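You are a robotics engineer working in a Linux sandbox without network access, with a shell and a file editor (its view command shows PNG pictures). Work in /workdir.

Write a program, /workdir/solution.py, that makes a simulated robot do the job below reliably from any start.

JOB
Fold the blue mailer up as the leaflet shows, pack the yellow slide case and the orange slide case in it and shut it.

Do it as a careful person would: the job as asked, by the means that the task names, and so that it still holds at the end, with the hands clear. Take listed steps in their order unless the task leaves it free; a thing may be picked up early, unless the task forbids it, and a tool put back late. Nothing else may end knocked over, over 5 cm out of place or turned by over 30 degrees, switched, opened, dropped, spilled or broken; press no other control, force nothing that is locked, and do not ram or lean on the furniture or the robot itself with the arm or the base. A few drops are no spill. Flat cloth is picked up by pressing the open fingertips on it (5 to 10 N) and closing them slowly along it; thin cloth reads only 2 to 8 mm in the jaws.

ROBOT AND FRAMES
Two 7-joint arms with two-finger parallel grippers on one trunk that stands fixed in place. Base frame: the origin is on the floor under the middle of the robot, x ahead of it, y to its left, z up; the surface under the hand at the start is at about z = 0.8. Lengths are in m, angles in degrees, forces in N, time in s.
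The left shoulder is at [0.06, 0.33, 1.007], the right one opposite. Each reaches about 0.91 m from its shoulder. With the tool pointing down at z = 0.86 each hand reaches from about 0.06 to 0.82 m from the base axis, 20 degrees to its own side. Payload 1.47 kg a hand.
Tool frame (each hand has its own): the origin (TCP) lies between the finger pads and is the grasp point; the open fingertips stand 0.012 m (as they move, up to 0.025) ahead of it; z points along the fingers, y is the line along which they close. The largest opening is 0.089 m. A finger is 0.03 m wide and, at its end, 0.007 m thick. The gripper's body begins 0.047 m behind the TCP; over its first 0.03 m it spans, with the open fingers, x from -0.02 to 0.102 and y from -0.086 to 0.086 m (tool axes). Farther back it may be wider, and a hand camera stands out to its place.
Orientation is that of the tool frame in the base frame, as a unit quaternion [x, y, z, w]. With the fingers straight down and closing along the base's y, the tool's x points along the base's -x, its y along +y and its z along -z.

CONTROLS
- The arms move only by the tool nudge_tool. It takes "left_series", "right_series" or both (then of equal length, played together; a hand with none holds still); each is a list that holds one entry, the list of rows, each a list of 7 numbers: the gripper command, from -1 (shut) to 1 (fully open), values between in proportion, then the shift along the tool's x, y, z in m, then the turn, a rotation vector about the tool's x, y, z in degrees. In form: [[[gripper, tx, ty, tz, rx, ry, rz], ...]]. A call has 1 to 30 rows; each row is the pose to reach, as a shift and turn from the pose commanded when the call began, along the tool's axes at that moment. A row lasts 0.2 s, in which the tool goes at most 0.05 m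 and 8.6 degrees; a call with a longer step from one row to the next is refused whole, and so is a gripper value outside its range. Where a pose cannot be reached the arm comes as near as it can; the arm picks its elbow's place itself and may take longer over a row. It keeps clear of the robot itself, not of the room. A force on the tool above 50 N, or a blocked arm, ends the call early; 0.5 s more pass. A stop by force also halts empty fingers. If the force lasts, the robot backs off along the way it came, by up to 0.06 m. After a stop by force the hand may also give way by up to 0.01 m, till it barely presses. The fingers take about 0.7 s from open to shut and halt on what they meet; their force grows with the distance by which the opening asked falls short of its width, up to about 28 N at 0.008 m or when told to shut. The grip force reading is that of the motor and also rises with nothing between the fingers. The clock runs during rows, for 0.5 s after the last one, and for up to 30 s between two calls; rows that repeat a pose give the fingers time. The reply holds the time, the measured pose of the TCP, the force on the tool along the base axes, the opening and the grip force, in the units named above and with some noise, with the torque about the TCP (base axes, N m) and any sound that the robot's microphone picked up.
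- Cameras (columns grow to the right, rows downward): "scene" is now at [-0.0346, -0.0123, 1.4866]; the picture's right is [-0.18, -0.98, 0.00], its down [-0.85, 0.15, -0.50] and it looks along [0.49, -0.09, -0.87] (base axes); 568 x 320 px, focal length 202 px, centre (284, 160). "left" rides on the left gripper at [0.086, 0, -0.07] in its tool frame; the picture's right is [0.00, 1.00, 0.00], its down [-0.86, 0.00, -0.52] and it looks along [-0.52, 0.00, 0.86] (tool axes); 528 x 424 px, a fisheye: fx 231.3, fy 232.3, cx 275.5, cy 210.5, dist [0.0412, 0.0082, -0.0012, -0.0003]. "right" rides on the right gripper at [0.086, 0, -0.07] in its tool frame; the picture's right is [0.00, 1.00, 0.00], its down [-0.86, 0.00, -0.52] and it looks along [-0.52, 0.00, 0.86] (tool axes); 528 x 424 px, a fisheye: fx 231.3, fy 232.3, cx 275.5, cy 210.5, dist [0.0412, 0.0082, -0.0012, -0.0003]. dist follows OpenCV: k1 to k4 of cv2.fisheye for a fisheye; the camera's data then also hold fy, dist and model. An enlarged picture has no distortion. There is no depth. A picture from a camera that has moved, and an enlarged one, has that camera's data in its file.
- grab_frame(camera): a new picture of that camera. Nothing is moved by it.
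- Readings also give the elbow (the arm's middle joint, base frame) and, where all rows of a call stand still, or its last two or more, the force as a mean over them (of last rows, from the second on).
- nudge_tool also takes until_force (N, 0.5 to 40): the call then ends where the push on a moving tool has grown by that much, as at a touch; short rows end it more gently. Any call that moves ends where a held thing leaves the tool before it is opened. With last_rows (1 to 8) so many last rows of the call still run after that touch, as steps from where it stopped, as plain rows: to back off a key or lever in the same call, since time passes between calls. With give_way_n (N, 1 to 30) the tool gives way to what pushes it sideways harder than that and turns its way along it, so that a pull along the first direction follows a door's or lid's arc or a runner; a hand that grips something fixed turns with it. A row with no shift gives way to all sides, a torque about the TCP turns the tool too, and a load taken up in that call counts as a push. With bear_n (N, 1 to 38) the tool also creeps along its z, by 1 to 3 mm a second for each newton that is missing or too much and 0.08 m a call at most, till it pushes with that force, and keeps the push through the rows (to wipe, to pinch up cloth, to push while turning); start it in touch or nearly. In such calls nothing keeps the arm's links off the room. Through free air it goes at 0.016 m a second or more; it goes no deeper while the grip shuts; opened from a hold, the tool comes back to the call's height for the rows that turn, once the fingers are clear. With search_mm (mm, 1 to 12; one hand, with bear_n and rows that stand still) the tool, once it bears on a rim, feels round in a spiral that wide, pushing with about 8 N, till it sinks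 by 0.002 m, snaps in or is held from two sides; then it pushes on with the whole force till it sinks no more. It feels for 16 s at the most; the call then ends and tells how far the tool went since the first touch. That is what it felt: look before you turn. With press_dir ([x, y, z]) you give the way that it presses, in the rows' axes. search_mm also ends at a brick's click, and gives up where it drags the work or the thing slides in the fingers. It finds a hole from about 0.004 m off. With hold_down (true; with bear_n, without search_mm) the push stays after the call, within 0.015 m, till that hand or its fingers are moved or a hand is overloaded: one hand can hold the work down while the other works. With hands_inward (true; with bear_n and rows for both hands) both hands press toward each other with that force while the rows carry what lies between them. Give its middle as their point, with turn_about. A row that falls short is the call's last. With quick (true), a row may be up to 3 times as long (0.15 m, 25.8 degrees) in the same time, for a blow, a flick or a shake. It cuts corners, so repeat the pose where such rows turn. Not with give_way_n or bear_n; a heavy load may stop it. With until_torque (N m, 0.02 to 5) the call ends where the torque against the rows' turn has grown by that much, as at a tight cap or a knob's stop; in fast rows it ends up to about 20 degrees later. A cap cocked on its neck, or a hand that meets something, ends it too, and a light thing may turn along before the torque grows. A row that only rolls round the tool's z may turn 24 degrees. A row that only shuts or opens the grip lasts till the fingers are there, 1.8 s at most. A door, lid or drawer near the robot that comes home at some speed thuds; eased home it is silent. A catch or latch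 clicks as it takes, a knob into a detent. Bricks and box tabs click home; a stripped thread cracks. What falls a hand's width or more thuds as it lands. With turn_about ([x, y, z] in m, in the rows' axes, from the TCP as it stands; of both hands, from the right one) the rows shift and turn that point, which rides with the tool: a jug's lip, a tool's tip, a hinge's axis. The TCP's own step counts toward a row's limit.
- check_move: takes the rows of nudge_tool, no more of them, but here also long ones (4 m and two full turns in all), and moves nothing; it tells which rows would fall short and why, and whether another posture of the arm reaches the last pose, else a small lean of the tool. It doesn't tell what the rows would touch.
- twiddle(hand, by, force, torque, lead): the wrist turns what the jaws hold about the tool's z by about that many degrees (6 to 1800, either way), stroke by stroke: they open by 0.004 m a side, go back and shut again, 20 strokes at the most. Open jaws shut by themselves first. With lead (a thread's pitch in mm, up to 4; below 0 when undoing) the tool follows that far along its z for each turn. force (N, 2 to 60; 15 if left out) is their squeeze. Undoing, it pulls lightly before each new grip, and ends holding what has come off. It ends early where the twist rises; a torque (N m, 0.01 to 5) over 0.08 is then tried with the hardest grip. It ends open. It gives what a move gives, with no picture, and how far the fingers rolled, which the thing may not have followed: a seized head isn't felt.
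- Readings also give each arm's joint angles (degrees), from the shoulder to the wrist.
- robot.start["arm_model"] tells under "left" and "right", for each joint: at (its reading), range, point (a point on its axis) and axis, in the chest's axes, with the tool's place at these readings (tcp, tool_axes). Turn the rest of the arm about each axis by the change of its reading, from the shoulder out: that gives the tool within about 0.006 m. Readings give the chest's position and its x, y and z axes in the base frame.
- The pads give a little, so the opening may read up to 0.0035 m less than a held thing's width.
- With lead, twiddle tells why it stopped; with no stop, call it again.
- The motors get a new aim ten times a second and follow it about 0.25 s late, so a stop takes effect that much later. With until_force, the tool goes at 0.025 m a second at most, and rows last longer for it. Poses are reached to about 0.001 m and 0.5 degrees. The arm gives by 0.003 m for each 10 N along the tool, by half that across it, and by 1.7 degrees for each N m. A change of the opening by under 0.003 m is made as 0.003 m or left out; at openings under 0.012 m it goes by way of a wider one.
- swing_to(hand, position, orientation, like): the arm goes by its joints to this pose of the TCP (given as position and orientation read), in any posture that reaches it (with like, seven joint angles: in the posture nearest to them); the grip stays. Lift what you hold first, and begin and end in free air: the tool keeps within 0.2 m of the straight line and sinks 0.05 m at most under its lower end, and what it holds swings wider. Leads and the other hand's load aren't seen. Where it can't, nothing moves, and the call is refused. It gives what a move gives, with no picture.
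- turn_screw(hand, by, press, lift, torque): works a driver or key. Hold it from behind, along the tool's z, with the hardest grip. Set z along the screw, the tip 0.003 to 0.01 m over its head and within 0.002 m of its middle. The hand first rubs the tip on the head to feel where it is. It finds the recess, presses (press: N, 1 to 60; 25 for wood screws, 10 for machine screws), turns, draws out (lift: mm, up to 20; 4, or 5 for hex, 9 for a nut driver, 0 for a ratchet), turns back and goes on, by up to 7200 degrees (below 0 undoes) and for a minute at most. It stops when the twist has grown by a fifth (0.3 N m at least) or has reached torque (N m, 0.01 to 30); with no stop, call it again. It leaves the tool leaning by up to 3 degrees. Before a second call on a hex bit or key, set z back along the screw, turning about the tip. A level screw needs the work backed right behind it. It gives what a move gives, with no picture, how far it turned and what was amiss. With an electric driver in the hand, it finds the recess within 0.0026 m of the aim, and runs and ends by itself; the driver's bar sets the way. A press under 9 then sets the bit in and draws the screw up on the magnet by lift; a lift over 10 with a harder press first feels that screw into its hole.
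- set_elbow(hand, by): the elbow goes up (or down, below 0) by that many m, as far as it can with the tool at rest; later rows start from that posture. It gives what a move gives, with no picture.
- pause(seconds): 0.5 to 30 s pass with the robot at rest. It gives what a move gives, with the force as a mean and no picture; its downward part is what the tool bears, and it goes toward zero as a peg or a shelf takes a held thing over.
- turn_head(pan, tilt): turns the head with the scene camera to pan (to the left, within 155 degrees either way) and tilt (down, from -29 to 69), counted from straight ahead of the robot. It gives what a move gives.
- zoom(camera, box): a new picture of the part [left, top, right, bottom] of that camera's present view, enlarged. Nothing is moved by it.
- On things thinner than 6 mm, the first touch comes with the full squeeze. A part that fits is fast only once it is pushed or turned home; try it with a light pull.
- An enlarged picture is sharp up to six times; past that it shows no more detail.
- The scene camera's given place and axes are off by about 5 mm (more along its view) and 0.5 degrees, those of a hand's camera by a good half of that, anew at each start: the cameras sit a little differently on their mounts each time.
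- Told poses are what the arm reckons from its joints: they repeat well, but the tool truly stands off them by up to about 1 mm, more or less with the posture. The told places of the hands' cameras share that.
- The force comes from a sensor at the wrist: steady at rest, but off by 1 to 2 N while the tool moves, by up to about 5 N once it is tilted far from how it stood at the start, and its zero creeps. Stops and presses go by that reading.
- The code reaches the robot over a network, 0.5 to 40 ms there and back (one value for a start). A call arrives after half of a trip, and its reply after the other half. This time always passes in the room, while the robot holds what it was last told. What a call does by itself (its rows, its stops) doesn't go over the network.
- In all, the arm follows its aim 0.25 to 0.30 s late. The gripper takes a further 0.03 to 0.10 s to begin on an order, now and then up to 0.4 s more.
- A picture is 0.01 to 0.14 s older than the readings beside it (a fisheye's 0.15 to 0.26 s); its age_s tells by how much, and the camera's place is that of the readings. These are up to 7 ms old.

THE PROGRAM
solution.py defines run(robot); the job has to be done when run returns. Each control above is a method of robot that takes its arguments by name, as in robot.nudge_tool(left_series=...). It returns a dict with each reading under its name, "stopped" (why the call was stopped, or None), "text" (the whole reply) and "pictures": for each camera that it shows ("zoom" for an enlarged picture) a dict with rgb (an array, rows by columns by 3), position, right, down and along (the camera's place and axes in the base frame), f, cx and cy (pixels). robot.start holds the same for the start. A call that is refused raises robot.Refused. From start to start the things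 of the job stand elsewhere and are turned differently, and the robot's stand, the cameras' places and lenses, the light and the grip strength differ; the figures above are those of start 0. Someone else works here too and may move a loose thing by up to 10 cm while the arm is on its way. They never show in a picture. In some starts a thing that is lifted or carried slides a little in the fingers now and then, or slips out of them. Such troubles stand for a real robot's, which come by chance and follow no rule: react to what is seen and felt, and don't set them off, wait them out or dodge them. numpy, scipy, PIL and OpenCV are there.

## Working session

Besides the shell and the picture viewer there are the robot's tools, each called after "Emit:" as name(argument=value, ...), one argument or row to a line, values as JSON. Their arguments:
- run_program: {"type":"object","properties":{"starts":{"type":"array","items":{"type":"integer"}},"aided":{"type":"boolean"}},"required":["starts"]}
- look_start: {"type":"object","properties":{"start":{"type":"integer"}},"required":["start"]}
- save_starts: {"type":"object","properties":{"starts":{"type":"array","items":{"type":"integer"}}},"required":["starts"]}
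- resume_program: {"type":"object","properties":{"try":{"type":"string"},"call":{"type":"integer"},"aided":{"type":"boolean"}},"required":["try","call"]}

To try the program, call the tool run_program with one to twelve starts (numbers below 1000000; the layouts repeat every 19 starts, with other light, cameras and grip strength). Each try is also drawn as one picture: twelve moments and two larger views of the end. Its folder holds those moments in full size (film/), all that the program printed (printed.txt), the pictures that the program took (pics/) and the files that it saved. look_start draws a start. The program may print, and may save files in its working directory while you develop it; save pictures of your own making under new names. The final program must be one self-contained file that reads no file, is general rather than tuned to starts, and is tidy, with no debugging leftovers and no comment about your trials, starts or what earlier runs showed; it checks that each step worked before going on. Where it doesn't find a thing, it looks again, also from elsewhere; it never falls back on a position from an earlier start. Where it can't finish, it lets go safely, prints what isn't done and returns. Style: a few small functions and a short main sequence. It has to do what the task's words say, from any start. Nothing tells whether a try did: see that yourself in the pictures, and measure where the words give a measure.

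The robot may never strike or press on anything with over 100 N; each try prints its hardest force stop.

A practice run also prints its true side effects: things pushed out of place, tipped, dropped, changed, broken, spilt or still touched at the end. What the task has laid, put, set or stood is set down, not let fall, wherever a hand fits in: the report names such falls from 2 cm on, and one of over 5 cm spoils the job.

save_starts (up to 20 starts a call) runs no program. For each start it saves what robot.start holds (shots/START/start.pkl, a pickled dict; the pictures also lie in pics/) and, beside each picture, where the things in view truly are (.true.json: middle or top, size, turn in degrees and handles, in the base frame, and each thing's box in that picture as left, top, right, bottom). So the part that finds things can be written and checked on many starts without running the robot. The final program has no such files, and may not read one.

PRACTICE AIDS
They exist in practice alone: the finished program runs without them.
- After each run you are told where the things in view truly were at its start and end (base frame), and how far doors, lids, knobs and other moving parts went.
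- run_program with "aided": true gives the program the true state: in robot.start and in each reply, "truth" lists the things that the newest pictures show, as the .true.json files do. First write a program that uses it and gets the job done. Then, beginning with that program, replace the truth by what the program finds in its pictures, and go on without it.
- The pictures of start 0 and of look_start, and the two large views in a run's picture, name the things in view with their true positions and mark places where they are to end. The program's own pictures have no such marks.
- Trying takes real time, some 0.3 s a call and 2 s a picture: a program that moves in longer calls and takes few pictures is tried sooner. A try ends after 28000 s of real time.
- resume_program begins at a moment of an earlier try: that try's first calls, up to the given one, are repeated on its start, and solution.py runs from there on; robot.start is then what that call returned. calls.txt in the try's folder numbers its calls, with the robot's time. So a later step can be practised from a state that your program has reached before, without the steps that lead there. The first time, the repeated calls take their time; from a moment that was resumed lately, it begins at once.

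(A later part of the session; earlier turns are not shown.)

Emit:
run_program(
  starts=[133,134,135,138,140,142,144,146,147,148,150,153],
  aided=true,
)

```text
start 133: the program ran to its end; ended at 224 s after 128 calls; force stops 0; side effects: none; picture: runs/052_start133/film.png
truly, at the start (base frame, m): blue mailer middle [0.33, 0.018, 0.816], turned 0.0 degrees; yellow slide case middle [0.262, -0.24, 0.824], turned 0.0 degrees; blue mailer inside top [0.33, 0.02, 0.818], turned 0.0 degrees; orange slide case middle [0.396, -0.299, 0.823], turned 24.0 degrees; booklet middle [0.55, -0.41, 0.803], turned -97.0 degrees; booklet middle [0.55, -0.41, 0.801], turned -86.0 degrees; mailer leaflet middle [0.58, 0.045, 0.933], turned -90.0 degrees; box tag middle [0.55, -0.56, 0.8], turned -86.0 degrees; blue mailer right back ear middle [0.429, 0.117, 0.816], turned to 0.0 degrees (shut 90.0, open 0.0); blue mailer back wall middle [0.33, 0.118, 0.816], turned to -0.0 degrees (shut 90.0, open 0.0); blue mailer right side middle [0.429, 0.018, 0.816], turned to -0.0 degrees (shut 90.0, open 0.0); packing board middle [0.33, 0.045, 0.807], turned -90.0 degrees; blue mailer right lid wing middle [0.419, 0.215, 0.816], turned to 0.0 degrees (shut 90.0, open 0.0); blue mailer lid middle [0.33, 0.212, 0.816], turned to 0.0 degrees (shut 90.0, open 0.0); blue mailer left back ear middle [0.231, 0.117, 0.816], turned to 0.0 degrees (shut 90.0, open 0.0); blue mailer left side middle [0.231, 0.018, 0.816], turned to -0.0 degrees (shut 90.0, open 0.0)
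truly, at the end (base frame, m): blue mailer middle [0.328, 0.019, 0.816], turned 0.0 degrees; yellow slide case middle [0.262, -0.24, 0.824], turned 0.0 degrees; blue mailer inside top [0.328, 0.021, 0.818], turned 0.0 degrees; orange slide case middle [0.396, -0.301, 0.823], turned 24.0 degrees; blue mailer right back ear middle [0.383, 0.095, 0.843], turned to 84.8 degrees (shut 90.0, open 0.0); blue mailer left back ear middle [0.274, 0.096, 0.841], turned to 83.2 degrees (shut 90.0, open 0.0); blue mailer back wall middle [0.328, 0.119, 0.817], turned to 0.1 degrees (shut 90.0, open 0.0); blue mailer lid middle [0.328, 0.213, 0.817], turned to -0.1 degrees (shut 90.0, open 0.0); packing board middle [0.33, 0.045, 0.807], turned -90.0 degrees; blue mailer right lid wing middle [0.417, 0.216, 0.817], turned to 0.0 degrees (shut 90.0, open 0.0); blue mailer left lid wing middle [0.239, 0.215, 0.817], turned to 0.0 degrees (shut 90.0, open 0.0); blue mailer left side middle [0.249, 0.019, 0.839], turned to 84.4 degrees (shut 90.0, open 0.0); blue mailer right side middle [0.408, 0.019, 0.839], turned to 80.9 degrees (shut 90.0, open 0.0); blue mailer lid flap middle [0.328, 0.302, 0.817], turned to 0.0 degrees (shut 90.0, open 0.0); blue mailer right front ear middle [0.411, -0.082, 0.838], turned to -6.6 degrees (shut 90.0, open 0.0); blue mailer left front ear middle [0.243, -0.082, 0.838], turned to -13.1 degrees (shut 90.0, open 0.0)
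truly, parts that move: blue mailer right back ear turns from 90 (shut) to 0 (open) degrees: 0 at the start, -18.6 to 148 on the way, 84.8 at the end; blue mailer back wall turns from 90 (shut) to 0 (open) degrees: -0 at the start, -0 to 0.1 on the way, 0.1 at the end; blue mailer right side turns from 90 (shut) to 0 (open) degrees: -0 at the start, -0 to 142.6 on the way, 80.9 at the end; blue mailer right lid wing turns from 90 (shut) to 0 (open) degrees: 0 at the start, 0 to 0 on the way, 0 at the end; blue mailer lid turns from 90 (shut) to 0 (open) degrees: 0 at the start, -0.2 to 0 on the way, -0.1 at the end; blue mailer left back ear turns from 90 (shut) to 0 (open) degrees: 0 at the start, -27.9 to 145 on the way, 83.2 at the end; blue mailer left side turns from 90 (shut) to 0 (open) degrees: -0 at the start, -0 to 146.5 on the way, 84.4 at the end; blue mailer inner wall turns from 90 (shut) to 0 (open) degrees: 0 at the start, 0 to 0 on the way, -0 at the end
FAILED turn the ears in 220.3 the holding hand does not bear on the mailer

start 134: the program ran to its end; ended at 646 s after 340 calls; force stops 0; side effects: none; picture: runs/052_start134/film.png
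truly, at the start (base frame, m): blue mailer middle [0.317, 0.115, 0.816], turned 0.0 degrees; yellow slide case middle [0.235, -0.147, 0.824], turned -84.0 degrees; blue mailer inside top [0.317, 0.117, 0.818], turned 0.0 degrees; orange slide case middle [0.385, -0.133, 0.824], turned -15.0 degrees; blue mailer back wall middle [0.316, 0.215, 0.816], turned to -0.0 degrees (shut 90.0, open 0.0); blue mailer inner wall middle [0.317, -0.035, 0.816], turned to 0.0 degrees (shut 90.0, open 0.0); blue mailer right back ear middle [0.415, 0.214, 0.816], turned to 0.0 degrees (shut 90.0, open 0.0); packing board middle [0.317, 0.142, 0.807], turned -90.0 degrees; blue mailer right side middle [0.416, 0.116, 0.816], turned to 0.0 degrees (shut 90.0, open 0.0); blue mailer wall top middle [0.317, -0.01, 0.816], turned to 0.0 degrees (shut 90.0, open 0.0); mailer leaflet middle [0.58, 0.145, 0.933], turned -90.0 degrees; blue mailer lid middle [0.316, 0.309, 0.816], turned to 0.0 degrees (shut 90.0, open 0.0); blue mailer left back ear middle [0.217, 0.214, 0.816], turned to 0.0 degrees (shut 90.0, open 0.0); blue mailer front wall middle [0.317, 0.016, 0.816], turned to -0.0 degrees (shut 90.0, open 0.0); blue mailer right front ear middle [0.416, 0.014, 0.816], turned to -0.0 degrees (shut 90.0, open 0.0); blue mailer right lid wing middle [0.405, 0.312, 0.816], turned to 0.0 degrees (shut 90.0, open 0.0)
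truly, at the end (base frame, m): blue mailer middle [0.321, 0.113, 0.816], turned -1.0 degrees; yellow slide case middle [0.235, -0.147, 0.824], turned -84.0 degrees; blue mailer inside top [0.321, 0.114, 0.818], turned -1.0 degrees; blue mailer wall top middle [0.319, 0.039, 0.862], turned to 83.8 degrees (shut 90.0, open 0.0); blue mailer lid flap middle [0.319, 0.047, 0.844], turned to 88.1 degrees (shut 90.0, open 0.0); blue mailer front wall middle [0.319, 0.036, 0.839], turned to 89.4 degrees (shut 90.0, open 0.0); blue mailer inner wall middle [0.319, 0.043, 0.84], turned to 95.2 degrees (shut 90.0, open 0.0); blue mailer lid middle [0.321, 0.119, 0.862], turned to 91.6 degrees (shut 90.0, open 0.0); blue mailer back wall middle [0.323, 0.19, 0.839], turned to 88.2 degrees (shut 90.0, open 0.0); blue mailer left back ear middle [0.271, 0.187, 0.839], turned to 89.4 degrees (shut 90.0, open 0.0); blue mailer right back ear middle [0.374, 0.185, 0.839], turned to 89.4 degrees (shut 90.0, open 0.0); blue mailer right lid wing middle [0.39, 0.115, 0.845], turned to 101.7 degrees (shut 90.0, open 0.0); blue mailer left lid wing middle [0.253, 0.118, 0.845], turned to 101.8 degrees (shut 90.0, open 0.0); blue mailer right side middle [0.398, 0.111, 0.839], turned to 89.0 degrees (shut 90.0, open 0.0); blue mailer left side middle [0.244, 0.115, 0.839], turned to 89.0 degrees (shut 90.0, open 0.0); packing board middle [0.317, 0.142, 0.807], turned -90.0 degrees
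truly, parts that move: blue mailer back wall turns from 90 (shut) to 0 (open) degrees: -0 at the start, -0.1 to 90.6 on the way, 88.2 at the end; blue mailer inner wall turns from 90 (shut) to 0 (open) degrees: 0 at the start, 0 to 110.8 on the way, 95.2 at the end; blue mailer right back ear turns from 90 (shut) to 0 (open) degrees: 0 at the start, -23.1 to 146.1 on the way, 89.4 at the end; blue mailer right side turns from 90 (shut) to 0 (open) degrees: 0 at the start, 0 to 144.3 on the way, 89 at the end; blue mailer wall top turns from 90 (shut) to 0 (open) degrees: 0 at the start, 0 to 98 on the way, 83.8 at the end; blue mailer lid turns from 90 (shut) to 0 (open) degrees: 0 at the start, -0.1 to 91.6 on the way, 91.6 at the end; blue mailer left back ear turns from 90 (shut) to 0 (open) degrees: 0 at the start, -20 to 148.5 on the way, 89.4 at the end; blue mailer front wall turns from 90 (shut) to 0 (open) degrees: -0 at the start, -0 to 90.6 on the way, 89.4 at the end
all done 639.9

start 135: the program ran to its end; ended at 650 s after 338 calls; force stops 0; side effects: none; picture: runs/052_start135/film.png
truly, at the start (base frame, m): blue mailer middle [0.473, 0.167, 0.816], turned 0.0 degrees; yellow slide case middle [0.421, -0.11, 0.824], turned -92.0 degrees; blue mailer inside top [0.473, 0.168, 0.818], turned 0.0 degrees; orange slide case middle [0.537, -0.156, 0.822], turned 51.0 degrees; blue mailer inner wall middle [0.474, 0.016, 0.816], turned to 0.0 degrees (shut 90.0, open 0.0); blue mailer left side middle [0.374, 0.166, 0.816], turned to 0.0 degrees (shut 90.0, open 0.0); blue mailer left front ear middle [0.374, 0.064, 0.816], turned to -0.0 degrees (shut 90.0, open 0.0); blue mailer left back ear middle [0.373, 0.265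, 0.816], turned to 0.0 degrees (shut 90.0, open 0.0); blue mailer wall top middle [0.474, 0.041, 0.816], turned to 0.0 degrees (shut 90.0, open 0.0); blue mailer front wall middle [0.473, 0.067, 0.816], turned to -0.0 degrees (shut 90.0, open 0.0); blue mailer back wall middle [0.472, 0.266, 0.816], turned to -0.0 degrees (shut 90.0, open 0.0); packing board middle [0.473, 0.193, 0.807], turned -90.0 degrees; blue mailer left lid wing middle [0.382, 0.362, 0.816], turned to 0.0 degrees (shut 90.0, open 0.0); blue mailer lid middle [0.472, 0.36, 0.816], turned to 0.0 degrees (shut 90.0, open 0.0); blue mailer right front ear middle [0.572, 0.065, 0.816], turned to -0.0 degrees (shut 90.0, open 0.0); blue mailer right side middle [0.572, 0.167, 0.816], turned to 0.0 degrees (shut 90.0, open 0.0)
truly, at the end (base frame, m): blue mailer middle [0.471, 0.163, 0.816], turned -1.0 degrees; blue mailer inside top [0.471, 0.165, 0.818], turned -1.0 degrees; blue mailer wall top middle [0.469, 0.09, 0.862], turned to 81.3 degrees (shut 90.0, open 0.0); blue mailer front wall middle [0.469, 0.087, 0.839], turned to 89.4 degrees (shut 90.0, open 0.0); blue mailer inner wall middle [0.469, 0.094, 0.84], turned to 97.7 degrees (shut 90.0, open 0.0); blue mailer lid flap middle [0.47, 0.098, 0.839], turned to 85.1 degrees (shut 90.0, open 0.0); blue mailer lid middle [0.471, 0.17, 0.859], turned to 94.5 degrees (shut 90.0, open 0.0); blue mailer back wall middle [0.473, 0.241, 0.839], turned to 87.4 degrees (shut 90.0, open 0.0); blue mailer left back ear middle [0.421, 0.238, 0.839], turned to 89.6 degrees (shut 90.0, open 0.0); blue mailer right back ear middle [0.524, 0.236, 0.839], turned to 89.7 degrees (shut 90.0, open 0.0); blue mailer left lid wing middle [0.403, 0.17,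 0.842], turned to 101.5 degrees (shut 90.0, open 0.0); blue mailer right lid wing middle [0.54, 0.167, 0.842], turned to 101.4 degrees (shut 90.0, open 0.0); blue mailer left side middle [0.394, 0.165, 0.839], turned to 89.5 degrees (shut 90.0, open 0.0); blue mailer right side middle [0.548, 0.162, 0.839], turned to 89.5 degrees (shut 90.0, open 0.0); packing board middle [0.473, 0.194, 0.807], turned -90.0 degrees; mailer leaflet middle [0.73, 0.195, 0.933], turned -90.0 degrees
truly, parts that move: blue mailer inner wall turns from 90 (shut) to 0 (open) degrees: 0 at the start, 0 to 110.6 on the way, 97.7 at the end; blue mailer left side turns from 90 (shut) to 0 (open) degrees: 0 at the start, 0 to 145.5 on the way, 89.5 at the end; blue mailer left front ear turns from 90 (shut) to 0 (open) degrees: -0 at the start, -26.6 to 148.3 on the way, 89.6 at the end; blue mailer left back ear turns from 90 (shut) to 0 (open) degrees: 0 at the start, -26.6 to 146.8 on the way, 89.6 at the end; blue mailer wall top turns from 90 (shut) to 0 (open) degrees: 0 at the start, 0 to 98.3 on the way, 81.3 at the end; blue mailer front wall turns from 90 (shut) to 0 (open) degrees: -0 at the start, -0 to 90.6 on the way, 89.4 at the end; blue mailer back wall turns from 90 (shut) to 0 (open) degrees: -0 at the start, -0.1 to 90.6 on the way, 87.4 at the end; blue mailer left lid wing turns from 90 (shut) to 0 (open) degrees: 0 at the start, 0 to 172 on the way, 101.5 at the end
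all done 643.4

start 138: the program ran to its end; ended at 632 s after 332 calls; force stops 0; side effects: none; picture: runs/052_start138/film.png
truly, at the start (base frame, m): blue mailer middle [0.32, 0.051, 0.816], turned 0.0 degrees; yellow slide case middle [0.25, -0.207, 0.824], turned 0.0 degrees; blue mailer inside top [0.32, 0.053, 0.818], turned 0.0 degrees; orange slide case middle [0.377, -0.211, 0.824], turned -22.0 degrees; blue mailer right back ear middle [0.419, 0.149, 0.816], turned to 0.0 degrees (shut 90.0, open 0.0); blue mailer inner wall middle [0.319, -0.1, 0.816], turned to 0.0 degrees (shut 90.0, open 0.0); blue mailer back wall middle [0.32, 0.15, 0.816], turned to -0.0 degrees (shut 90.0, open 0.0); blue mailer right side middle [0.419, 0.051, 0.816], turned to 0.0 degrees (shut 90.0, open 0.0); mailer leaflet middle [0.58, 0.095, 0.933], turned -90.0 degrees; packing board middle [0.32, 0.078, 0.807], turned -90.0 degrees; blue mailer wall top middle [0.319, -0.074, 0.816], turned to 0.0 degrees (shut 90.0, open 0.0); blue mailer right front ear middle [0.418, -0.051, 0.816], turned to -0.0 degrees (shut 90.0, open 0.0); blue mailer right lid wing middle [0.41, 0.247, 0.816], turned to 0.0 degrees (shut 90.0, open 0.0); blue mailer front wall middle [0.319, -0.048, 0.816], turned to -0.0 degrees (shut 90.0, open 0.0); blue mailer lid middle [0.321, 0.244, 0.816], turned to 0.0 degrees (shut 90.0, open 0.0); booklet middle [0.55, -0.36, 0.803], turned -97.0 degrees
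truly, at the end (base frame, m): blue mailer middle [0.325, 0.045, 0.816], turned -3.0 degrees; blue mailer inside top [0.325, 0.047, 0.818], turned -3.0 degrees; blue mailer wall top middle [0.32, -0.028, 0.862], turned to 84.6 degrees (shut 90.0, open 0.0); blue mailer lid flap middle [0.321, -0.02, 0.843], turned to 86.6 degrees (shut 90.0, open 0.0); blue mailer front wall middle [0.32, -0.032, 0.839], turned to 89.4 degrees (shut 90.0, open 0.0); blue mailer inner wall middle [0.321, -0.025, 0.84], turned to 94.5 degrees (shut 90.0, open 0.0); blue mailer lid middle [0.325, 0.052, 0.861], turned to 92.9 degrees (shut 90.0, open 0.0); blue mailer back wall middle [0.329, 0.123, 0.839], turned to 87.3 degrees (shut 90.0, open 0.0); blue mailer left back ear middle [0.277, 0.121, 0.839], turned to 89.4 degrees (shut 90.0, open 0.0); blue mailer right back ear middle [0.38, 0.116, 0.839], turned to 89.4 degrees (shut 90.0, open 0.0); blue mailer left lid wing middle [0.256, 0.053, 0.845], turned to 101.8 degrees (shut 90.0, open 0.0); blue mailer right lid wing middle [0.393, 0.045, 0.844], turned to 101.5 degrees (shut 90.0, open 0.0); blue mailer left side middle [0.248, 0.049, 0.839], turned to 89.2 degrees (shut 90.0, open 0.0); blue mailer right side middle [0.401, 0.041, 0.839], turned to 89.2 degrees (shut 90.0, open 0.0); packing board middle [0.32, 0.078, 0.807], turned -90.0 degrees; mailer leaflet middle [0.58, 0.095, 0.933], turned -90.0 degrees
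truly, parts that move: blue mailer right back ear turns from 90 (shut) to 0 (open) degrees: 0 at the start, -20.3 to 148.6 on the way, 89.4 at the end; blue mailer inner wall turns from 90 (shut) to 0 (open) degrees: 0 at the start, 0 to 111 on the way, 94.5 at the end; blue mailer back wall turns from 90 (shut) to 0 (open) degrees: -0 at the start, -0.2 to 90.6 on the way, 87.3 at the end; blue mailer right side turns from 90 (shut) to 0 (open) degrees: 0 at the start, 0 to 143.3 on the way, 89.2 at the end; blue mailer wall top turns from 90 (shut) to 0 (open) degrees: 0 at the start, 0 to 98.4 on the way, 84.6 at the end; blue mailer right front ear turns from 90 (shut) to 0 (open) degrees: -0 at the start, -20.3 to 147.3 on the way, 89.6 at the end; blue mailer right lid wing turns from 90 (shut) to 0 (open) degrees: 0 at the start, 0 to 172 on the way, 101.5 at the end; blue mailer front wall turns from 90 (shut) to 0 (open) degrees: -0 at the start, -0 to 90.6 on the way, 89.4 at the end
all done 625.8

start 140: the program ran to its end; ended at 635 s after 336 calls; force stops 0; side effects: none; picture: runs/052_start140/film.png
truly, at the start (base frame, m): blue mailer middle [0.33, 0.068, 0.816], turned 0.0 degrees; yellow slide case middle [0.25, -0.197, 0.824], turned -95.0 degrees; blue mailer inside top [0.33, 0.07, 0.818], turned 0.0 degrees; orange slide case middle [0.366, -0.238, 0.824], turned -99.0 degrees; mailer leaflet middle [0.58, 0.095, 0.933], turned -90.0 degrees; blue mailer right back ear middle [0.429, 0.167, 0.816], turned to 0.0 degrees (shut 90.0, open 0.0); blue mailer right side middle [0.429, 0.068, 0.816], turned to 0.0 degrees (shut 90.0, open 0.0); blue mailer back wall middle [0.33, 0.168, 0.816], turned to -0.0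 degrees (shut 90.0, open 0.0); blue mailer right lid wing middle [0.419, 0.265, 0.816], turned to 0.0 degrees (shut 90.0, open 0.0); packing board middle [0.33, 0.095, 0.807], turned -90.0 degrees; blue mailer lid middle [0.33, 0.262, 0.816], turned to 0.0 degrees (shut 90.0, open 0.0); blue mailer right front ear middle [0.429, -0.033, 0.816], turned to -0.0 degrees (shut 90.0, open 0.0); blue mailer left back ear middle [0.231, 0.167, 0.816], turned to 0.0 degrees (shut 90.0, open 0.0); blue mailer front wall middle [0.33, -0.031, 0.816], turned to -0.0 degrees (shut 90.0, open 0.0); blue mailer left side middle [0.231, 0.068, 0.816], turned to 0.0 degrees (shut 90.0, open 0.0); blue mailer left lid wing middle [0.241, 0.265, 0.816], turned to 0.0 degrees (shut 90.0, open 0.0)
truly, at the end (base frame, m): blue mailer middle [0.329, 0.065, 0.816], turned 0.0 degrees; blue mailer inside top [0.329, 0.067, 0.818], turned 0.0 degrees; blue mailer wall top middle [0.33, -0.009, 0.862], turned to 81.4 degrees (shut 90.0, open 0.0); blue mailer front wall middle [0.33, -0.012, 0.839], turned to 89.4 degrees (shut 90.0, open 0.0); blue mailer inner wall middle [0.33, -0.005, 0.84], turned to 97.6 degrees (shut 90.0, open 0.0); blue mailer lid flap middle [0.33, 0.0, 0.837], turned to 84.6 degrees (shut 90.0, open 0.0); blue mailer lid middle [0.329, 0.072, 0.858], turned to 95.0 degrees (shut 90.0, open 0.0); blue mailer back wall middle [0.329, 0.142, 0.839], turned to 87.4 degrees (shut 90.0, open 0.0); blue mailer right back ear middle [0.38, 0.139, 0.839], turned to 89.4 degrees (shut 90.0, open 0.0); blue mailer left back ear middle [0.278, 0.138, 0.839], turned to 89.4 degrees (shut 90.0, open 0.0); blue mailer left lid wing middle [0.261, 0.069, 0.842], turned to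 102.0 degrees (shut 90.0, open 0.0); blue mailer left side middle [0.253, 0.064, 0.839], turned to 90.2 degrees (shut 90.0, open 0.0); blue mailer right lid wing middle [0.398, 0.07, 0.841], turned to 101.1 degrees (shut 90.0, open 0.0); blue mailer right side middle [0.406, 0.065, 0.839], turned to 90.0 degrees (shut 90.0, open 0.0); packing board middle [0.33, 0.095, 0.807], turned -90.0 degrees; mailer leaflet middle [0.58, 0.095, 0.933], turned -90.0 degrees
truly, parts that move: blue mailer right back ear turns from 90 (shut) to 0 (open) degrees: 0 at the start, -25.9 to 148.5 on the way, 89.4 at the end; blue mailer right side turns from 90 (shut) to 0 (open) degrees: 0 at the start, 0 to 145.3 on the way, 90 at the end; blue mailer back wall turns from 90 (shut) to 0 (open) degrees: -0 at the start, -0.1 to 90.6 on the way, 87.4 at the end; blue mailer right lid wing turns from 90 (shut) to 0 (open) degrees: 0 at the start, 0 to 172 on the way, 101.1 at the end; blue mailer lid turns from 90 (shut) to 0 (open) degrees: 0 at the start, -0.3 to 95 on the way, 95 at the end; blue mailer right front ear turns from 90 (shut) to 0 (open) degrees: -0 at the start, -25.9 to 147.9 on the way, 89.6 at the end; blue mailer left back ear turns from 90 (shut) to 0 (open) degrees: 0 at the start, -28.2 to 151.3 on the way, 89.4 at the end; blue mailer front wall turns from 90 (shut) to 0 (open) degrees: -0 at the start, -0 to 90.6 on the way, 89.4 at the end
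all done 629.0

start 142: the program ran to its end; ended at 643 s after 334 calls; force stops 0; side effects: none; picture: runs/052_start142/film.png
truly, at the start (base frame, m): blue mailer middle [0.38, 0.168, 0.816], turned 0.0 degrees; yellow slide case middle [0.313, -0.122, 0.824], turned 82.0 degrees; blue mailer inside top [0.38, 0.17, 0.818], turned 0.0 degrees; orange slide case middle [0.436, -0.152, 0.822], turned -19.0 degrees; blue mailer inner wall middle [0.38, 0.018, 0.816], turned to 0.0 degrees (shut 90.0, open 0.0); blue mailer back wall middle [0.38, 0.268, 0.816], turned to -0.0 degrees (shut 90.0, open 0.0); blue mailer wall top middle [0.38, 0.043, 0.816], turned to 0.0 degrees (shut 90.0, open 0.0); blue mailer right back ear middle [0.479, 0.267, 0.816], turned to 0.0 degrees (shut 90.0, open 0.0); blue mailer front wall middle [0.38, 0.069, 0.816], turned to -0.0 degrees (shut 90.0, open 0.0); packing board middle [0.38, 0.195, 0.807], turned -90.0 degrees; blue mailer lid middle [0.38, 0.362, 0.816], turned to 0.0 degrees (shut 90.0, open 0.0); blue mailer left back ear middle [0.281, 0.267, 0.816], turned to 0.0 degrees (shut 90.0, open 0.0); blue mailer right side middle [0.479, 0.168, 0.816], turned to 0.0 degrees (shut 90.0, open 0.0); blue mailer left front ear middle [0.281, 0.067, 0.816], turned to -0.0 degrees (shut 90.0, open 0.0); blue mailer right lid wing middle [0.469, 0.364, 0.816], turned to 0.0 degrees (shut 90.0, open 0.0); blue mailer right front ear middle [0.479, 0.067, 0.816], turned to -0.0 degrees (shut 90.0, open 0.0)
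truly, at the end (base frame, m): blue mailer middle [0.38, 0.164, 0.816], turned 1.0 degrees; blue mailer inside top [0.38, 0.166, 0.818], turned 1.0 degrees; blue mailer wall top middle [0.381, 0.091, 0.862], turned to 80.4 degrees (shut 90.0, open 0.0); blue mailer front wall middle [0.381, 0.087, 0.839], turned to 89.4 degrees (shut 90.0, open 0.0); blue mailer inner wall middle [0.381, 0.095, 0.84], turned to 98.6 degrees (shut 90.0, open 0.0); blue mailer lid flap middle [0.381, 0.099, 0.839], turned to 85.2 degrees (shut 90.0, open 0.0); blue mailer lid middle [0.38, 0.171, 0.859], turned to 94.4 degrees (shut 90.0, open 0.0); blue mailer back wall middle [0.379, 0.242, 0.839], turned to 87.4 degrees (shut 90.0, open 0.0); blue mailer right back ear middle [0.43, 0.239, 0.839], turned to 89.4 degrees (shut 90.0, open 0.0); blue mailer left back ear middle [0.328, 0.237, 0.839], turned to 89.4 degrees (shut 90.0, open 0.0); blue mailer left lid wing middle [0.312, 0.168, 0.842], turned to 101.8 degrees (shut 90.0, open 0.0); blue mailer right lid wing middle [0.449, 0.17, 0.842], turned to 101.9 degrees (shut 90.0, open 0.0); blue mailer left side middle [0.304, 0.163, 0.839], turned to 90.4 degrees (shut 90.0, open 0.0); blue mailer right side middle [0.457, 0.165, 0.839], turned to 90.4 degrees (shut 90.0, open 0.0); packing board middle [0.38, 0.195, 0.807], turned -90.0 degrees; mailer leaflet middle [0.63, 0.195, 0.933], turned -90.0 degrees
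truly, parts that move: blue mailer inner wall turns from 90 (shut) to 0 (open) degrees: 0 at the start, 0 to 109.9 on the way, 98.6 at the end; blue mailer back wall turns from 90 (shut) to 0 (open) degrees: -0 at the start, -0.1 to 90.5 on the way, 87.4 at the end; blue mailer wall top turns from 90 (shut) to 0 (open) degrees: 0 at the start, 0 to 98.4 on the way, 80.4 at the end; blue mailer right back ear turns from 90 (shut) to 0 (open) degrees: 0 at the start, -23.3 to 149.9 on the way, 89.4 at the end; blue mailer front wall turns from 90 (shut) to 0 (open) degrees: -0 at the start, -0 to 90.7 on the way, 89.4 at the end; blue mailer lid turns from 90 (shut) to 0 (open) degrees: 0 at the start, -0.2 to 94.4 on the way, 94.4 at the end; blue mailer left back ear turns from 90 (shut) to 0 (open) degrees: 0 at the start, -27.3 to 149.6 on the way, 89.4 at the end; blue mailer right side turns from 90 (shut) to 0 (open) degrees: 0 at the start, 0 to 144.3 on the way, 90.4 at the end
all done 636.7

start 144: the program ran to its end; ended at 643 s after 334 calls; force stops 0; side effects: none; picture: runs/052_start144/film.png
truly, at the start (base frame, m): blue mailer middle [0.326, 0.126, 0.816], turned 0.0 degrees; yellow slide case middle [0.258, -0.133, 0.824], turned 0.0 degrees; blue mailer inside top [0.326, 0.127, 0.818], turned 0.0 degrees; orange slide case middle [0.386, -0.173, 0.824], turned -47.0 degrees; mailer leaflet middle [0.58, 0.145, 0.933], turned -90.0 degrees; blue mailer right back ear middle [0.425, 0.224, 0.816], turned to 0.0 degrees (shut 90.0, open 0.0); blue mailer right side middle [0.425, 0.125, 0.816], turned to 0.0 degrees (shut 90.0, open 0.0); blue mailer back wall middle [0.326, 0.225, 0.816], turned to -0.0 degrees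 (shut 90.0, open 0.0); packing board middle [0.326, 0.152, 0.807], turned -90.0 degrees; blue mailer right lid wing middle [0.415, 0.322, 0.816], turned to 0.0 degrees (shut 90.0, open 0.0); blue mailer inner wall middle [0.326, -0.025, 0.816], turned to 0.0 degrees (shut 90.0, open 0.0); blue mailer right front ear middle [0.425, 0.024, 0.816], turned to -0.0 degrees (shut 90.0, open 0.0); blue mailer lid middle [0.326, 0.319, 0.816], turned to 0.0 degrees (shut 90.0, open 0.0); blue mailer wall top middle [0.326, 0.0, 0.816], turned to 0.0 degrees (shut 90.0, open 0.0); blue mailer front wall middle [0.326, 0.026, 0.816], turned to -0.0 degrees (shut 90.0, open 0.0); blue mailer left back ear middle [0.227, 0.224, 0.816], turned to 0.0 degrees (shut 90.0, open 0.0)
truly, at the end (base frame, m): blue mailer middle [0.327, 0.124, 0.816], turned -1.0 degrees; blue mailer inside top [0.327, 0.126, 0.818], turned -1.0 degrees; blue mailer wall top middle [0.326, 0.051, 0.862], turned to 81.3 degrees (shut 90.0, open 0.0); blue mailer front wall middle [0.326, 0.047, 0.839], turned to 89.4 degrees (shut 90.0, open 0.0); blue mailer inner wall middle [0.326, 0.054, 0.84], turned to 97.7 degrees (shut 90.0, open 0.0); blue mailer lid flap middle [0.326, 0.059, 0.838], turned to 85.0 degrees (shut 90.0, open 0.0); blue mailer lid middle [0.327, 0.131, 0.859], turned to 94.6 degrees (shut 90.0, open 0.0); blue mailer back wall middle [0.328, 0.202, 0.839], turned to 87.4 degrees (shut 90.0, open 0.0); blue mailer left back ear middle [0.276, 0.198, 0.839], turned to 89.4 degrees (shut 90.0, open 0.0); blue mailer right back ear middle [0.379, 0.197, 0.839], turned to 89.4 degrees (shut 90.0, open 0.0); blue mailer left lid wing middle [0.258, 0.13, 0.842], turned to 100.8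 degrees (shut 90.0, open 0.0); blue mailer right lid wing middle [0.396, 0.128, 0.842], turned to 100.9 degrees (shut 90.0, open 0.0); blue mailer left side middle [0.25, 0.125, 0.839], turned to 89.5 degrees (shut 90.0, open 0.0); blue mailer right side middle [0.403, 0.123, 0.839], turned to 89.5 degrees (shut 90.0, open 0.0); packing board middle [0.326, 0.153, 0.807], turned -90.0 degrees; mailer leaflet middle [0.58, 0.145, 0.933], turned -90.0 degrees
truly, parts that move: blue mailer right back ear turns from 90 (shut) to 0 (open) degrees: 0 at the start, -22.2 to 147.7 on the way, 89.4 at the end; blue mailer right side turns from 90 (shut) to 0 (open) degrees: 0 at the start, 0 to 143.9 on the way, 89.5 at the end; blue mailer back wall turns from 90 (shut) to 0 (open) degrees: -0 at the start, -0.1 to 90.6 on the way, 87.4 at the end; blue mailer right lid wing turns from 90 (shut) to 0 (open) degrees: 0 at the start, 0 to 171.4 on the way, 100.9 at the end; blue mailer inner wall turns from 90 (shut) to 0 (open) degrees: 0 at the start, 0 to 110.5 on the way, 97.7 at the end; blue mailer right front ear turns from 90 (shut) to 0 (open) degrees: -0 at the start, -22.2 to 147.4 on the way, 89.6 at the end; blue mailer lid turns from 90 (shut) to 0 (open) degrees: 0 at the start, -0.3 to 94.6 on the way, 94.6 at the end; blue mailer wall top turns from 90 (shut) to 0 (open) degrees: 0 at the start, 0 to 97.7 on the way, 81.3 at the end
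all done 636.6

start 146: the program ran to its end; ended at 732 s after 373 calls; force stops 0; side effects: none; picture: runs/052_start146/film.png
truly, at the start (base frame, m): blue mailer middle [0.43, 0.068, 0.816], turned 0.0 degrees; yellow slide case middle [0.362, -0.19, 0.824], turned 0.0 degrees; blue mailer inside top [0.43, 0.07, 0.818], turned 0.0 degrees; orange slide case middle [0.459, -0.2, 0.824], turned -95.0 degrees; blue mailer inner wall middle [0.43, -0.082, 0.816], turned to 0.0 degrees (shut 90.0, open 0.0); blue mailer wall top middle [0.43, -0.057, 0.816], turned to 0.0 degrees (shut 90.0, open 0.0); blue mailer front wall middle [0.43, -0.031, 0.816], turned to -0.0 degrees (shut 90.0, open 0.0); blue mailer left front ear middle [0.331, -0.033, 0.816], turned to -0.0 degrees (shut 90.0, open 0.0); blue mailer left side middle [0.331, 0.068, 0.816], turned to 0.0 degrees (shut 90.0, open 0.0); packing board middle [0.43, 0.095, 0.807], turned -90.0 degrees; blue mailer back wall middle [0.43, 0.168, 0.816], turned to -0.0 degrees (shut 90.0, open 0.0); blue mailer left back ear middle [0.331, 0.167, 0.816], turned to 0.0 degrees (shut 90.0, open 0.0); blue mailer right front ear middle [0.529, -0.033, 0.816], turned to -0.0 degrees (shut 90.0, open 0.0); blue mailer right side middle [0.529, 0.069, 0.816], turned to 0.0 degrees (shut 90.0, open 0.0); blue mailer right back ear middle [0.529, 0.167, 0.816], turned to 0.0 degrees (shut 90.0, open 0.0); blue mailer lid middle [0.43, 0.262, 0.816], turned to 0.0 degrees (shut 90.0, open 0.0)
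truly, at the end (base frame, m): blue mailer middle [0.43, 0.058, 0.816], turned 1.0 degrees; blue mailer inside top [0.43, 0.06, 0.818], turned 1.0 degrees; blue mailer wall top middle [0.431, -0.015, 0.862], turned to 81.2 degrees (shut 90.0, open 0.0); blue mailer front wall middle [0.431, -0.019, 0.839], turned to 89.4 degrees (shut 90.0, open 0.0); blue mailer lid flap middle [0.431, -0.007, 0.842], turned to 86.3 degrees (shut 90.0, open 0.0); blue mailer inner wall middle [0.431, -0.011, 0.84], turned to 97.8 degrees (shut 90.0, open 0.0); blue mailer lid middle [0.429, 0.065, 0.861], turned to 93.3 degrees (shut 90.0, open 0.0); blue mailer back wall middle [0.428, 0.136, 0.839], turned to 87.3 degrees (shut 90.0, open 0.0); blue mailer right back ear middle [0.479, 0.133, 0.839], turned to 89.4 degrees (shut 90.0, open 0.0); blue mailer left back ear middle [0.377, 0.131, 0.839], turned to 89.4 degrees (shut 90.0, open 0.0); blue mailer right lid wing middle [0.498, 0.064, 0.844], turned to 101.5 degrees (shut 90.0, open 0.0); blue mailer left lid wing middle [0.361, 0.061, 0.844], turned to 101.1 degrees (shut 90.0, open 0.0); blue mailer right side middle [0.506, 0.06, 0.839], turned to 89.7 degrees (shut 90.0, open 0.0); blue mailer left side middle [0.353, 0.057, 0.839], turned to 89.8 degrees (shut 90.0, open 0.0); packing board middle [0.43, 0.095, 0.807], turned -90.0 degrees; mailer leaflet middle [0.68, 0.095, 0.933], turned -90.0 degrees
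truly, parts that move: blue mailer inner wall turns from 90 (shut) to 0 (open) degrees: 0 at the start, 0 to 110.8 on the way, 97.8 at the end; blue mailer wall top turns from 90 (shut) to 0 (open) degrees: 0 at the start, 0 to 98.3 on the way, 81.2 at the end; blue mailer front wall turns from 90 (shut) to 0 (open) degrees: -0 at the start, -0 to 90.6 on the way, 89.4 at the end; blue mailer left front ear turns from 90 (shut) to 0 (open) degrees: -0 at the start, -25.7 to 148.8 on the way, 89.6 at the end; blue mailer left side turns from 90 (shut) to 0 (open) degrees: 0 at the start, 0 to 145.2 on the way, 89.8 at the end; blue mailer back wall turns from 90 (shut) to 0 (open) degrees: -0 at the start, -0.1 to 90.6 on the way, 87.3 at the end; blue mailer left back ear turns from 90 (shut) to 0 (open) degrees: 0 at the start, -25.6 to 146.2 on the way, 89.4 at the end; blue mailer right front ear turns from 90 (shut) to 0 (open) degrees: -0 at the start, -19.6 to 147 on the way, 89.6 at the end
all done 725.1

start 147: the program ran to its end; ended at 631 s after 343 calls; force stops 0; side effects: none; picture: runs/052_start147/film.png
truly, at the start (base frame, m): blue mailer middle [0.32, 0.041, 0.816], turned 1.0 degrees; yellow slide case middle [0.251, -0.237, 0.824], turned 68.0 degrees; blue mailer inside top [0.32, 0.043, 0.818], turned 1.0 degrees; orange slide case middle [0.391, -0.217, 0.824], turned 1.0 degrees; mailer leaflet middle [0.58, 0.095, 0.933], turned -90.0 degrees; blue mailer right back ear middle [0.418, 0.141, 0.816], turned to 0.0 degrees (shut 90.0, open 0.0); blue mailer right side middle [0.419, 0.042, 0.816], turned to 0.0 degrees (shut 90.0, open 0.0); blue mailer right lid wing middle [0.407, 0.238, 0.816], turned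 to 0.0 degrees (shut 90.0, open 0.0); blue mailer back wall middle [0.319, 0.14, 0.816], turned to -0.0 degrees (shut 90.0, open 0.0); packing board middle [0.32, 0.068, 0.807], turned -89.0 degrees; blue mailer lid middle [0.318, 0.234, 0.816], turned to 0.0 degrees (shut 90.0, open 0.0); blue mailer right front ear middle [0.42, -0.06, 0.816], turned to -0.0 degrees (shut 90.0, open 0.0); blue mailer front wall middle [0.321, -0.058, 0.816], turned to -0.0 degrees (shut 90.0, open 0.0); blue mailer left back ear middle [0.22, 0.139, 0.816], turned to 0.0 degrees (shut 90.0, open 0.0); blue mailer inner wall middle [0.322, -0.11, 0.816], turned to 0.0 degrees (shut 90.0, open 0.0); blue mailer wall top middle [0.322, -0.084, 0.816], turned to 0.0 degrees (shut 90.0, open 0.0)
truly, at the end (base frame, m): blue mailer middle [0.328, 0.038, 0.816], turned -4.0 degrees; blue mailer inside top [0.328, 0.04, 0.818], turned -4.0 degrees; blue mailer wall top middle [0.323, -0.035, 0.862], turned to 87.3 degrees (shut 90.0, open 0.0); blue mailer lid flap middle [0.323, -0.027, 0.842], turned to 86.4 degrees (shut 90.0, open 0.0); blue mailer front wall middle [0.323, -0.039, 0.839], turned to 89.3 degrees (shut 90.0, open 0.0); blue mailer lid middle [0.328, 0.045, 0.861], turned to 93.1 degrees (shut 90.0, open 0.0); blue mailer back wall middle [0.333, 0.116, 0.839], turned to 87.3 degrees (shut 90.0, open 0.0); blue mailer left back ear middle [0.281, 0.115, 0.839], turned to 89.4 degrees (shut 90.0, open 0.0); blue mailer right back ear middle [0.384, 0.108, 0.839], turned to 89.4 degrees (shut 90.0, open 0.0); blue mailer right lid wing middle [0.396, 0.038, 0.844], turned to 101.6 degrees (shut 90.0, open 0.0); blue mailer left lid wing middle [0.26, 0.047, 0.844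], turned to 101.8 degrees (shut 90.0, open 0.0); blue mailer right side middle [0.404, 0.033, 0.839], turned to 89.2 degrees (shut 90.0, open 0.0); blue mailer left side middle [0.251, 0.043, 0.839], turned to 89.6 degrees (shut 90.0, open 0.0); packing board middle [0.32, 0.068, 0.807], turned -89.0 degrees; mailer leaflet middle [0.58, 0.095, 0.933], turned -90.0 degrees; loan card middle [0.53, 0.5, 0.801], turned -180.0 degrees
truly, parts that move: blue mailer right back ear turns from 90 (shut) to 0 (open) degrees: 0 at the start, -25.8 to 147.6 on the way, 89.4 at the end; blue mailer right side turns from 90 (shut) to 0 (open) degrees: 0 at the start, 0 to 145.3 on the way, 89.2 at the end; blue mailer right lid wing turns from 90 (shut) to 0 (open) degrees: 0 at the start, 0 to 172 on the way, 101.6 at the end; blue mailer back wall turns from 90 (shut) to 0 (open) degrees: -0 at the start, -0.2 to 90.5 on the way, 87.3 at the end; blue mailer lid turns from 90 (shut) to 0 (open) degrees: 0 at the start, 0 to 93.1 on the way, 93.1 at the end; blue mailer right front ear turns from 90 (shut) to 0 (open) degrees: -0 at the start, -25.9 to 147.5 on the way, 89.6 at the end; blue mailer front wall turns from 90 (shut) to 0 (open) degrees: -0 at the start, -0 to 90.7 on the way, 89.3 at the end; blue mailer left back ear turns from 90 (shut) to 0 (open) degrees: 0 at the start, -13.3 to 149.7 on the way, 89.4 at the end
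all done 624.4

start 148: the program ran to its end; ended at 672 s after 360 calls; force stops 0; side effects: none; picture: runs/052_start148/film.png
truly, at the start (base frame, m): blue mailer middle [0.33, 0.118, 0.816], turned 0.0 degrees; yellow slide case middle [0.275, -0.132, 0.824], turned 164.0 degrees; blue mailer inside top [0.33, 0.12, 0.818], turned 0.0 degrees; orange slide case middle [0.398, -0.14, 0.824], turned 0.0 degrees; blue mailer right back ear middle [0.429, 0.217, 0.816], turned to 0.0 degrees (shut 90.0, open 0.0); mailer leaflet middle [0.595, 0.146, 0.933], turned -90.0 degrees; blue mailer right side middle [0.429, 0.118, 0.816], turned to 0.0 degrees (shut 90.0, open 0.0); blue mailer back wall middle [0.33, 0.218, 0.816], turned to -0.0 degrees (shut 90.0, open 0.0); blue mailer right lid wing middle [0.419, 0.314, 0.816], turned to 0.0 degrees (shut 90.0, open 0.0); packing board middle [0.33, 0.145, 0.807], turned -90.0 degrees; blue mailer lid middle [0.33, 0.312, 0.816], turned to 0.0 degrees (shut 90.0, open 0.0); blue mailer right front ear middle [0.429, 0.017, 0.816], turned to -0.0 degrees (shut 90.0, open 0.0); blue mailer left back ear middle [0.231, 0.217, 0.816], turned to 0.0 degrees (shut 90.0, open 0.0); blue mailer front wall middle [0.33, 0.019, 0.816], turned to -0.0 degrees (shut 90.0, open 0.0); blue mailer left side middle [0.231, 0.118, 0.816], turned to 0.0 degrees (shut 90.0, open 0.0); blue mailer left lid wing middle [0.241, 0.314, 0.816], turned to 0.0 degrees (shut 90.0, open 0.0)
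truly, at the end (base frame, m): blue mailer middle [0.331, 0.118, 0.816], turned -1.0 degrees; blue mailer inside top [0.331, 0.119, 0.818], turned -1.0 degrees; blue mailer wall top middle [0.33, 0.044, 0.862], turned to 81.5 degrees (shut 90.0, open 0.0); blue mailer lid flap middle [0.33, 0.052, 0.842], turned to 86.4 degrees (shut 90.0, open 0.0); blue mailer front wall middle [0.33, 0.041, 0.839], turned to 89.4 degrees (shut 90.0, open 0.0); blue mailer inner wall middle [0.33, 0.048, 0.84], turned to 97.5 degrees (shut 90.0, open 0.0); blue mailer lid middle [0.332, 0.125, 0.861], turned to 93.1 degrees (shut 90.0, open 0.0); blue mailer back wall middle [0.333, 0.195, 0.839], turned to 87.3 degrees (shut 90.0, open 0.0); blue mailer left back ear middle [0.282, 0.192, 0.839], turned to 89.4 degrees (shut 90.0, open 0.0); blue mailer right back ear middle [0.384, 0.19, 0.839], turned to 89.4 degrees (shut 90.0, open 0.0); blue mailer right lid wing middle [0.4, 0.121, 0.844], turned to 101.6 degrees (shut 90.0, open 0.0); blue mailer left lid wing middle [0.263, 0.123, 0.844], turned to 101.5 degrees (shut 90.0, open 0.0); blue mailer right side middle [0.408, 0.116, 0.839], turned to 89.7 degrees (shut 90.0, open 0.0); blue mailer left side middle [0.255, 0.119, 0.839], turned to 89.8 degrees (shut 90.0, open 0.0); packing board middle [0.33, 0.145, 0.807], turned -90.0 degrees; mailer leaflet middle [0.595, 0.146, 0.933], turned -90.0 degrees
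truly, parts that move: blue mailer right back ear turns from 90 (shut) to 0 (open) degrees: 0 at the start, -10.5 to 147.5 on the way, 89.4 at the end; blue mailer right side turns from 90 (shut) to 0 (open) degrees: 0 at the start, 0 to 139.5 on the way, 89.7 at the end; blue mailer back wall turns from 90 (shut) to 0 (open) degrees: -0 at the start, -0.1 to 90.6 on the way, 87.3 at the end; blue mailer right lid wing turns from 90 (shut) to 0 (open) degrees: 0 at the start, 0 to 172 on the way, 101.6 at the end; blue mailer lid turns from 90 (shut) to 0 (open) degrees: 0 at the start, -0.6 to 93.1 on the way, 93.1 at the end; blue mailer right front ear turns from 90 (shut) to 0 (open) degrees: -0 at the start, -10.5 to 146.8 on the way, 89.6 at the end; blue mailer left back ear turns from 90 (shut) to 0 (open) degrees: 0 at the start, -16.8 to 147.2 on the way, 89.4 at the end; blue mailer front wall turns from 90 (shut) to 0 (open) degrees: -0 at the start, -0.1 to 90.6 on the way, 89.4 at the end
all done 665.4

start 150: the program ran to its end; ended at 642 s after 336 calls; force stops 0; side effects: none; picture: runs/052_start150/film.png
truly, at the start (base frame, m): blue mailer middle [0.319, 0.107, 0.816], turned 0.0 degrees; yellow slide case middle [0.249, -0.151, 0.824], turned 0.0 degrees; blue mailer inside top [0.319, 0.109, 0.818], turned 0.0 degrees; orange slide case middle [0.352, -0.202, 0.824], turned 96.0 degrees; blue mailer back wall middle [0.319, 0.206, 0.816], turned to -0.0 degrees (shut 90.0, open 0.0); blue mailer right side middle [0.418, 0.107, 0.816], turned to 0.0 degrees (shut 90.0, open 0.0); blue mailer right back ear middle [0.418, 0.205, 0.816], turned to 0.0 degrees (shut 90.0, open 0.0); packing board middle [0.319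, 0.134, 0.807], turned -90.0 degrees; mailer leaflet middle [0.58, 0.145, 0.933], turned -90.0 degrees; blue mailer inner wall middle [0.318, -0.044, 0.816], turned to 0.0 degrees (shut 90.0, open 0.0); blue mailer right front ear middle [0.417, 0.005, 0.816], turned to -0.0 degrees (shut 90.0, open 0.0); blue mailer left side middle [0.219, 0.108, 0.816], turned to 0.0 degrees (shut 90.0, open 0.0); blue mailer left back ear middle [0.22, 0.206, 0.816], turned to 0.0 degrees (shut 90.0, open 0.0); blue mailer wall top middle [0.318, -0.018, 0.816], turned to 0.0 degrees (shut 90.0, open 0.0); blue mailer front wall middle [0.318, 0.008, 0.816], turned to -0.0 degrees (shut 90.0, open 0.0); blue mailer lid middle [0.319, 0.3, 0.816], turned to 0.0 degrees (shut 90.0, open 0.0)
truly, at the end (base frame, m): blue mailer middle [0.322, 0.103, 0.816], turned -3.0 degrees; yellow slide case middle [0.321, 0.148, 0.827], turned -3.0 degrees; blue mailer inside top [0.322, 0.105, 0.818], turned -3.0 degrees; blue mailer wall top middle [0.319, 0.03, 0.862], turned to 82.2 degrees (shut 90.0, open 0.0); blue mailer front wall middle [0.318, 0.027, 0.839], turned to 89.4 degrees (shut 90.0, open 0.0); blue mailer inner wall middle [0.319, 0.034, 0.84], turned to 96.8 degrees (shut 90.0, open 0.0); blue mailer lid flap middle [0.319, 0.038, 0.84], turned to 86.6 degrees (shut 90.0, open 0.0); blue mailer lid middle [0.322, 0.11, 0.86], turned to 93.2 degrees (shut 90.0, open 0.0); blue mailer back wall middle [0.326, 0.181, 0.839], turned to 88.1 degrees (shut 90.0, open 0.0); blue mailer left back ear middle [0.274, 0.179, 0.839], turned to 89.4 degrees (shut 90.0, open 0.0); blue mailer right back ear middle [0.377, 0.174, 0.839], turned to 89.4 degrees (shut 90.0, open 0.0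); blue mailer left lid wing middle [0.254, 0.111, 0.843], turned to 101.9 degrees (shut 90.0, open 0.0); blue mailer right lid wing middle [0.391, 0.104, 0.843], turned to 101.7 degrees (shut 90.0, open 0.0); blue mailer right side middle [0.399, 0.1, 0.839], turned to 89.3 degrees (shut 90.0, open 0.0); blue mailer left side middle [0.245, 0.107, 0.839], turned to 89.3 degrees (shut 90.0, open 0.0); packing board middle [0.319, 0.134, 0.807], turned -90.0 degrees
truly, parts that move: blue mailer back wall turns from 90 (shut) to 0 (open) degrees: -0 at the start, -0.1 to 90.5 on the way, 88.1 at the end; blue mailer right side turns from 90 (shut) to 0 (open) degrees: 0 at the start, 0 to 143.2 on the way, 89.3 at the end; blue mailer right back ear turns from 90 (shut) to 0 (open) degrees: 0 at the start, -20.2 to 149.2 on the way, 89.4 at the end; blue mailer inner wall turns from 90 (shut) to 0 (open) degrees: 0 at the start, 0 to 110.8 on the way, 96.8 at the end; blue mailer right front ear turns from 90 (shut) to 0 (open) degrees: -0 at the start, -20.3 to 147.3 on the way, 89.6 at the end; blue mailer left side turns from 90 (shut) to 0 (open) degrees: 0 at the start, 0 to 145.9 on the way, 89.3 at the end; blue mailer left back ear turns from 90 (shut) to 0 (open) degrees: 0 at the start, -27.7 to 149.3 on the way, 89.4 at the end; blue mailer wall top turns from 90 (shut) to 0 (open) degrees: 0 at the start, 0 to 98.4 on the way, 82.2 at the end
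all done 635.3

start 153: the program ran to its end; ended at 622 s after 351 calls; force stops 0; side effects: none; picture: runs/052_start153/film.png
truly, at the start (base frame, m): blue mailer middle [0.317, 0.115, 0.816], turned 0.0 degrees; yellow slide case middle [0.235, -0.147, 0.824], turned -84.0 degrees; blue mailer inside top [0.317, 0.117, 0.818], turned 0.0 degrees; orange slide case middle [0.384, -0.133, 0.824], turned -15.0 degrees; mailer leaflet middle [0.58, 0.145, 0.933], turned -90.0 degrees; blue mailer right back ear middle [0.415, 0.214, 0.816], turned to 0.0 degrees (shut 90.0, open 0.0); blue mailer right side middle [0.416, 0.115, 0.816], turned to 0.0 degrees (shut 90.0, open 0.0); blue mailer back wall middle [0.316, 0.214, 0.816], turned to -0.0 degrees (shut 90.0, open 0.0); blue mailer right lid wing middle [0.405, 0.312, 0.816], turned to 0.0 degrees (shut 90.0, open 0.0); packing board middle [0.317, 0.142, 0.807], turned -90.0 degrees; blue mailer lid middle [0.316, 0.308, 0.816], turned to 0.0 degrees (shut 90.0, open 0.0); blue mailer right front ear middle [0.416, 0.014, 0.816], turned to -0.0 degrees (shut 90.0, open 0.0); blue mailer left back ear middle [0.217, 0.213, 0.816], turned to 0.0 degrees (shut 90.0, open 0.0); blue mailer front wall middle [0.317, 0.016, 0.816], turned to -0.0 degrees (shut 90.0, open 0.0); blue mailer left lid wing middle [0.227, 0.311, 0.816], turned to 0.0 degrees (shut 90.0, open 0.0); blue mailer lid flap middle [0.316, 0.398, 0.816], turned to 0.0 degrees (shut 90.0, open 0.0)
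truly, at the end (base frame, m): blue mailer middle [0.323, 0.114, 0.816], turned -2.0 degrees; yellow slide case middle [0.325, 0.157, 0.845], turned -2.0 degrees; blue mailer inside top [0.323, 0.116, 0.818], turned -2.0 degrees; orange slide case middle [0.325, 0.155, 0.827], turned -2.0 degrees; blue mailer lid flap middle [0.329, 0.325, 0.966], turned to 45.9 degrees (shut 90.0, open 0.0); blue mailer lid middle [0.328, 0.275, 0.897], turned to 3.8 degrees (shut 90.0, open 0.0); blue mailer right lid wing middle [0.396, 0.263, 0.911], turned to 101.6 degrees (shut 90.0, open 0.0); blue mailer left lid wing middle [0.259, 0.267, 0.911], turned to 101.9 degrees (shut 90.0, open 0.0); blue mailer wall top middle [0.32, 0.04, 0.862], turned to 85.2 degrees (shut 90.0, open 0.0); blue mailer left side middle [0.246, 0.116, 0.839], turned to 89.5 degrees (shut 90.0, open 0.0); blue mailer left back ear middle [0.274, 0.191, 0.839], turned to 85.8 degrees (shut 90.0, open 0.0); blue mailer back wall middle [0.326, 0.208, 0.831], turned to 41.3 degrees (shut 90.0, open 0.0); blue mailer inner wall middle [0.321, 0.044, 0.84], turned to 93.8 degrees (shut 90.0, open 0.0); blue mailer front wall middle [0.32, 0.037, 0.839], turned to 89.4 degrees (shut 90.0, open 0.0); blue mailer right back ear middle [0.377, 0.187, 0.839], turned to 86.0 degrees (shut 90.0, open 0.0); packing board middle [0.317, 0.142, 0.807], turned -90.0 degrees
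truly, parts that move: blue mailer right back ear turns from 90 (shut) to 0 (open) degrees: 0 at the start, -22.7 to 150.1 on the way, 86 at the end; blue mailer right side turns from 90 (shut) to 0 (open) degrees: 0 at the start, 0 to 144.1 on the way, 88.9 at the end; blue mailer back wall turns from 90 (shut) to 0 (open) degrees: -0 at the start, -0.2 to 88.1 on the way, 41.3 at the end; blue mailer right lid wing turns from 90 (shut) to 0 (open) degrees: 0 at the start, 0 to 172 on the way, 101.6 at the end; blue mailer lid turns from 90 (shut) to 0 (open) degrees: 0 at the start, -0.2 to 11.3 on the way, 3.8 at the end; blue mailer right front ear turns from 90 (shut) to 0 (open) degrees: -0 at the start, -22.7 to 147.7 on the way, 89.6 at the end; blue mailer left back ear turns from 90 (shut) to 0 (open) degrees: 0 at the start, -27.6 to 149.7 on the way, 85.8 at the end; blue mailer front wall turns from 90 (shut) to 0 (open) degrees: -0 at the start, -0 to 90.6 on the way, 89.4 at the end
FAILED pack the yellow slide case 618.9 the yellow slide case is not to be found
```

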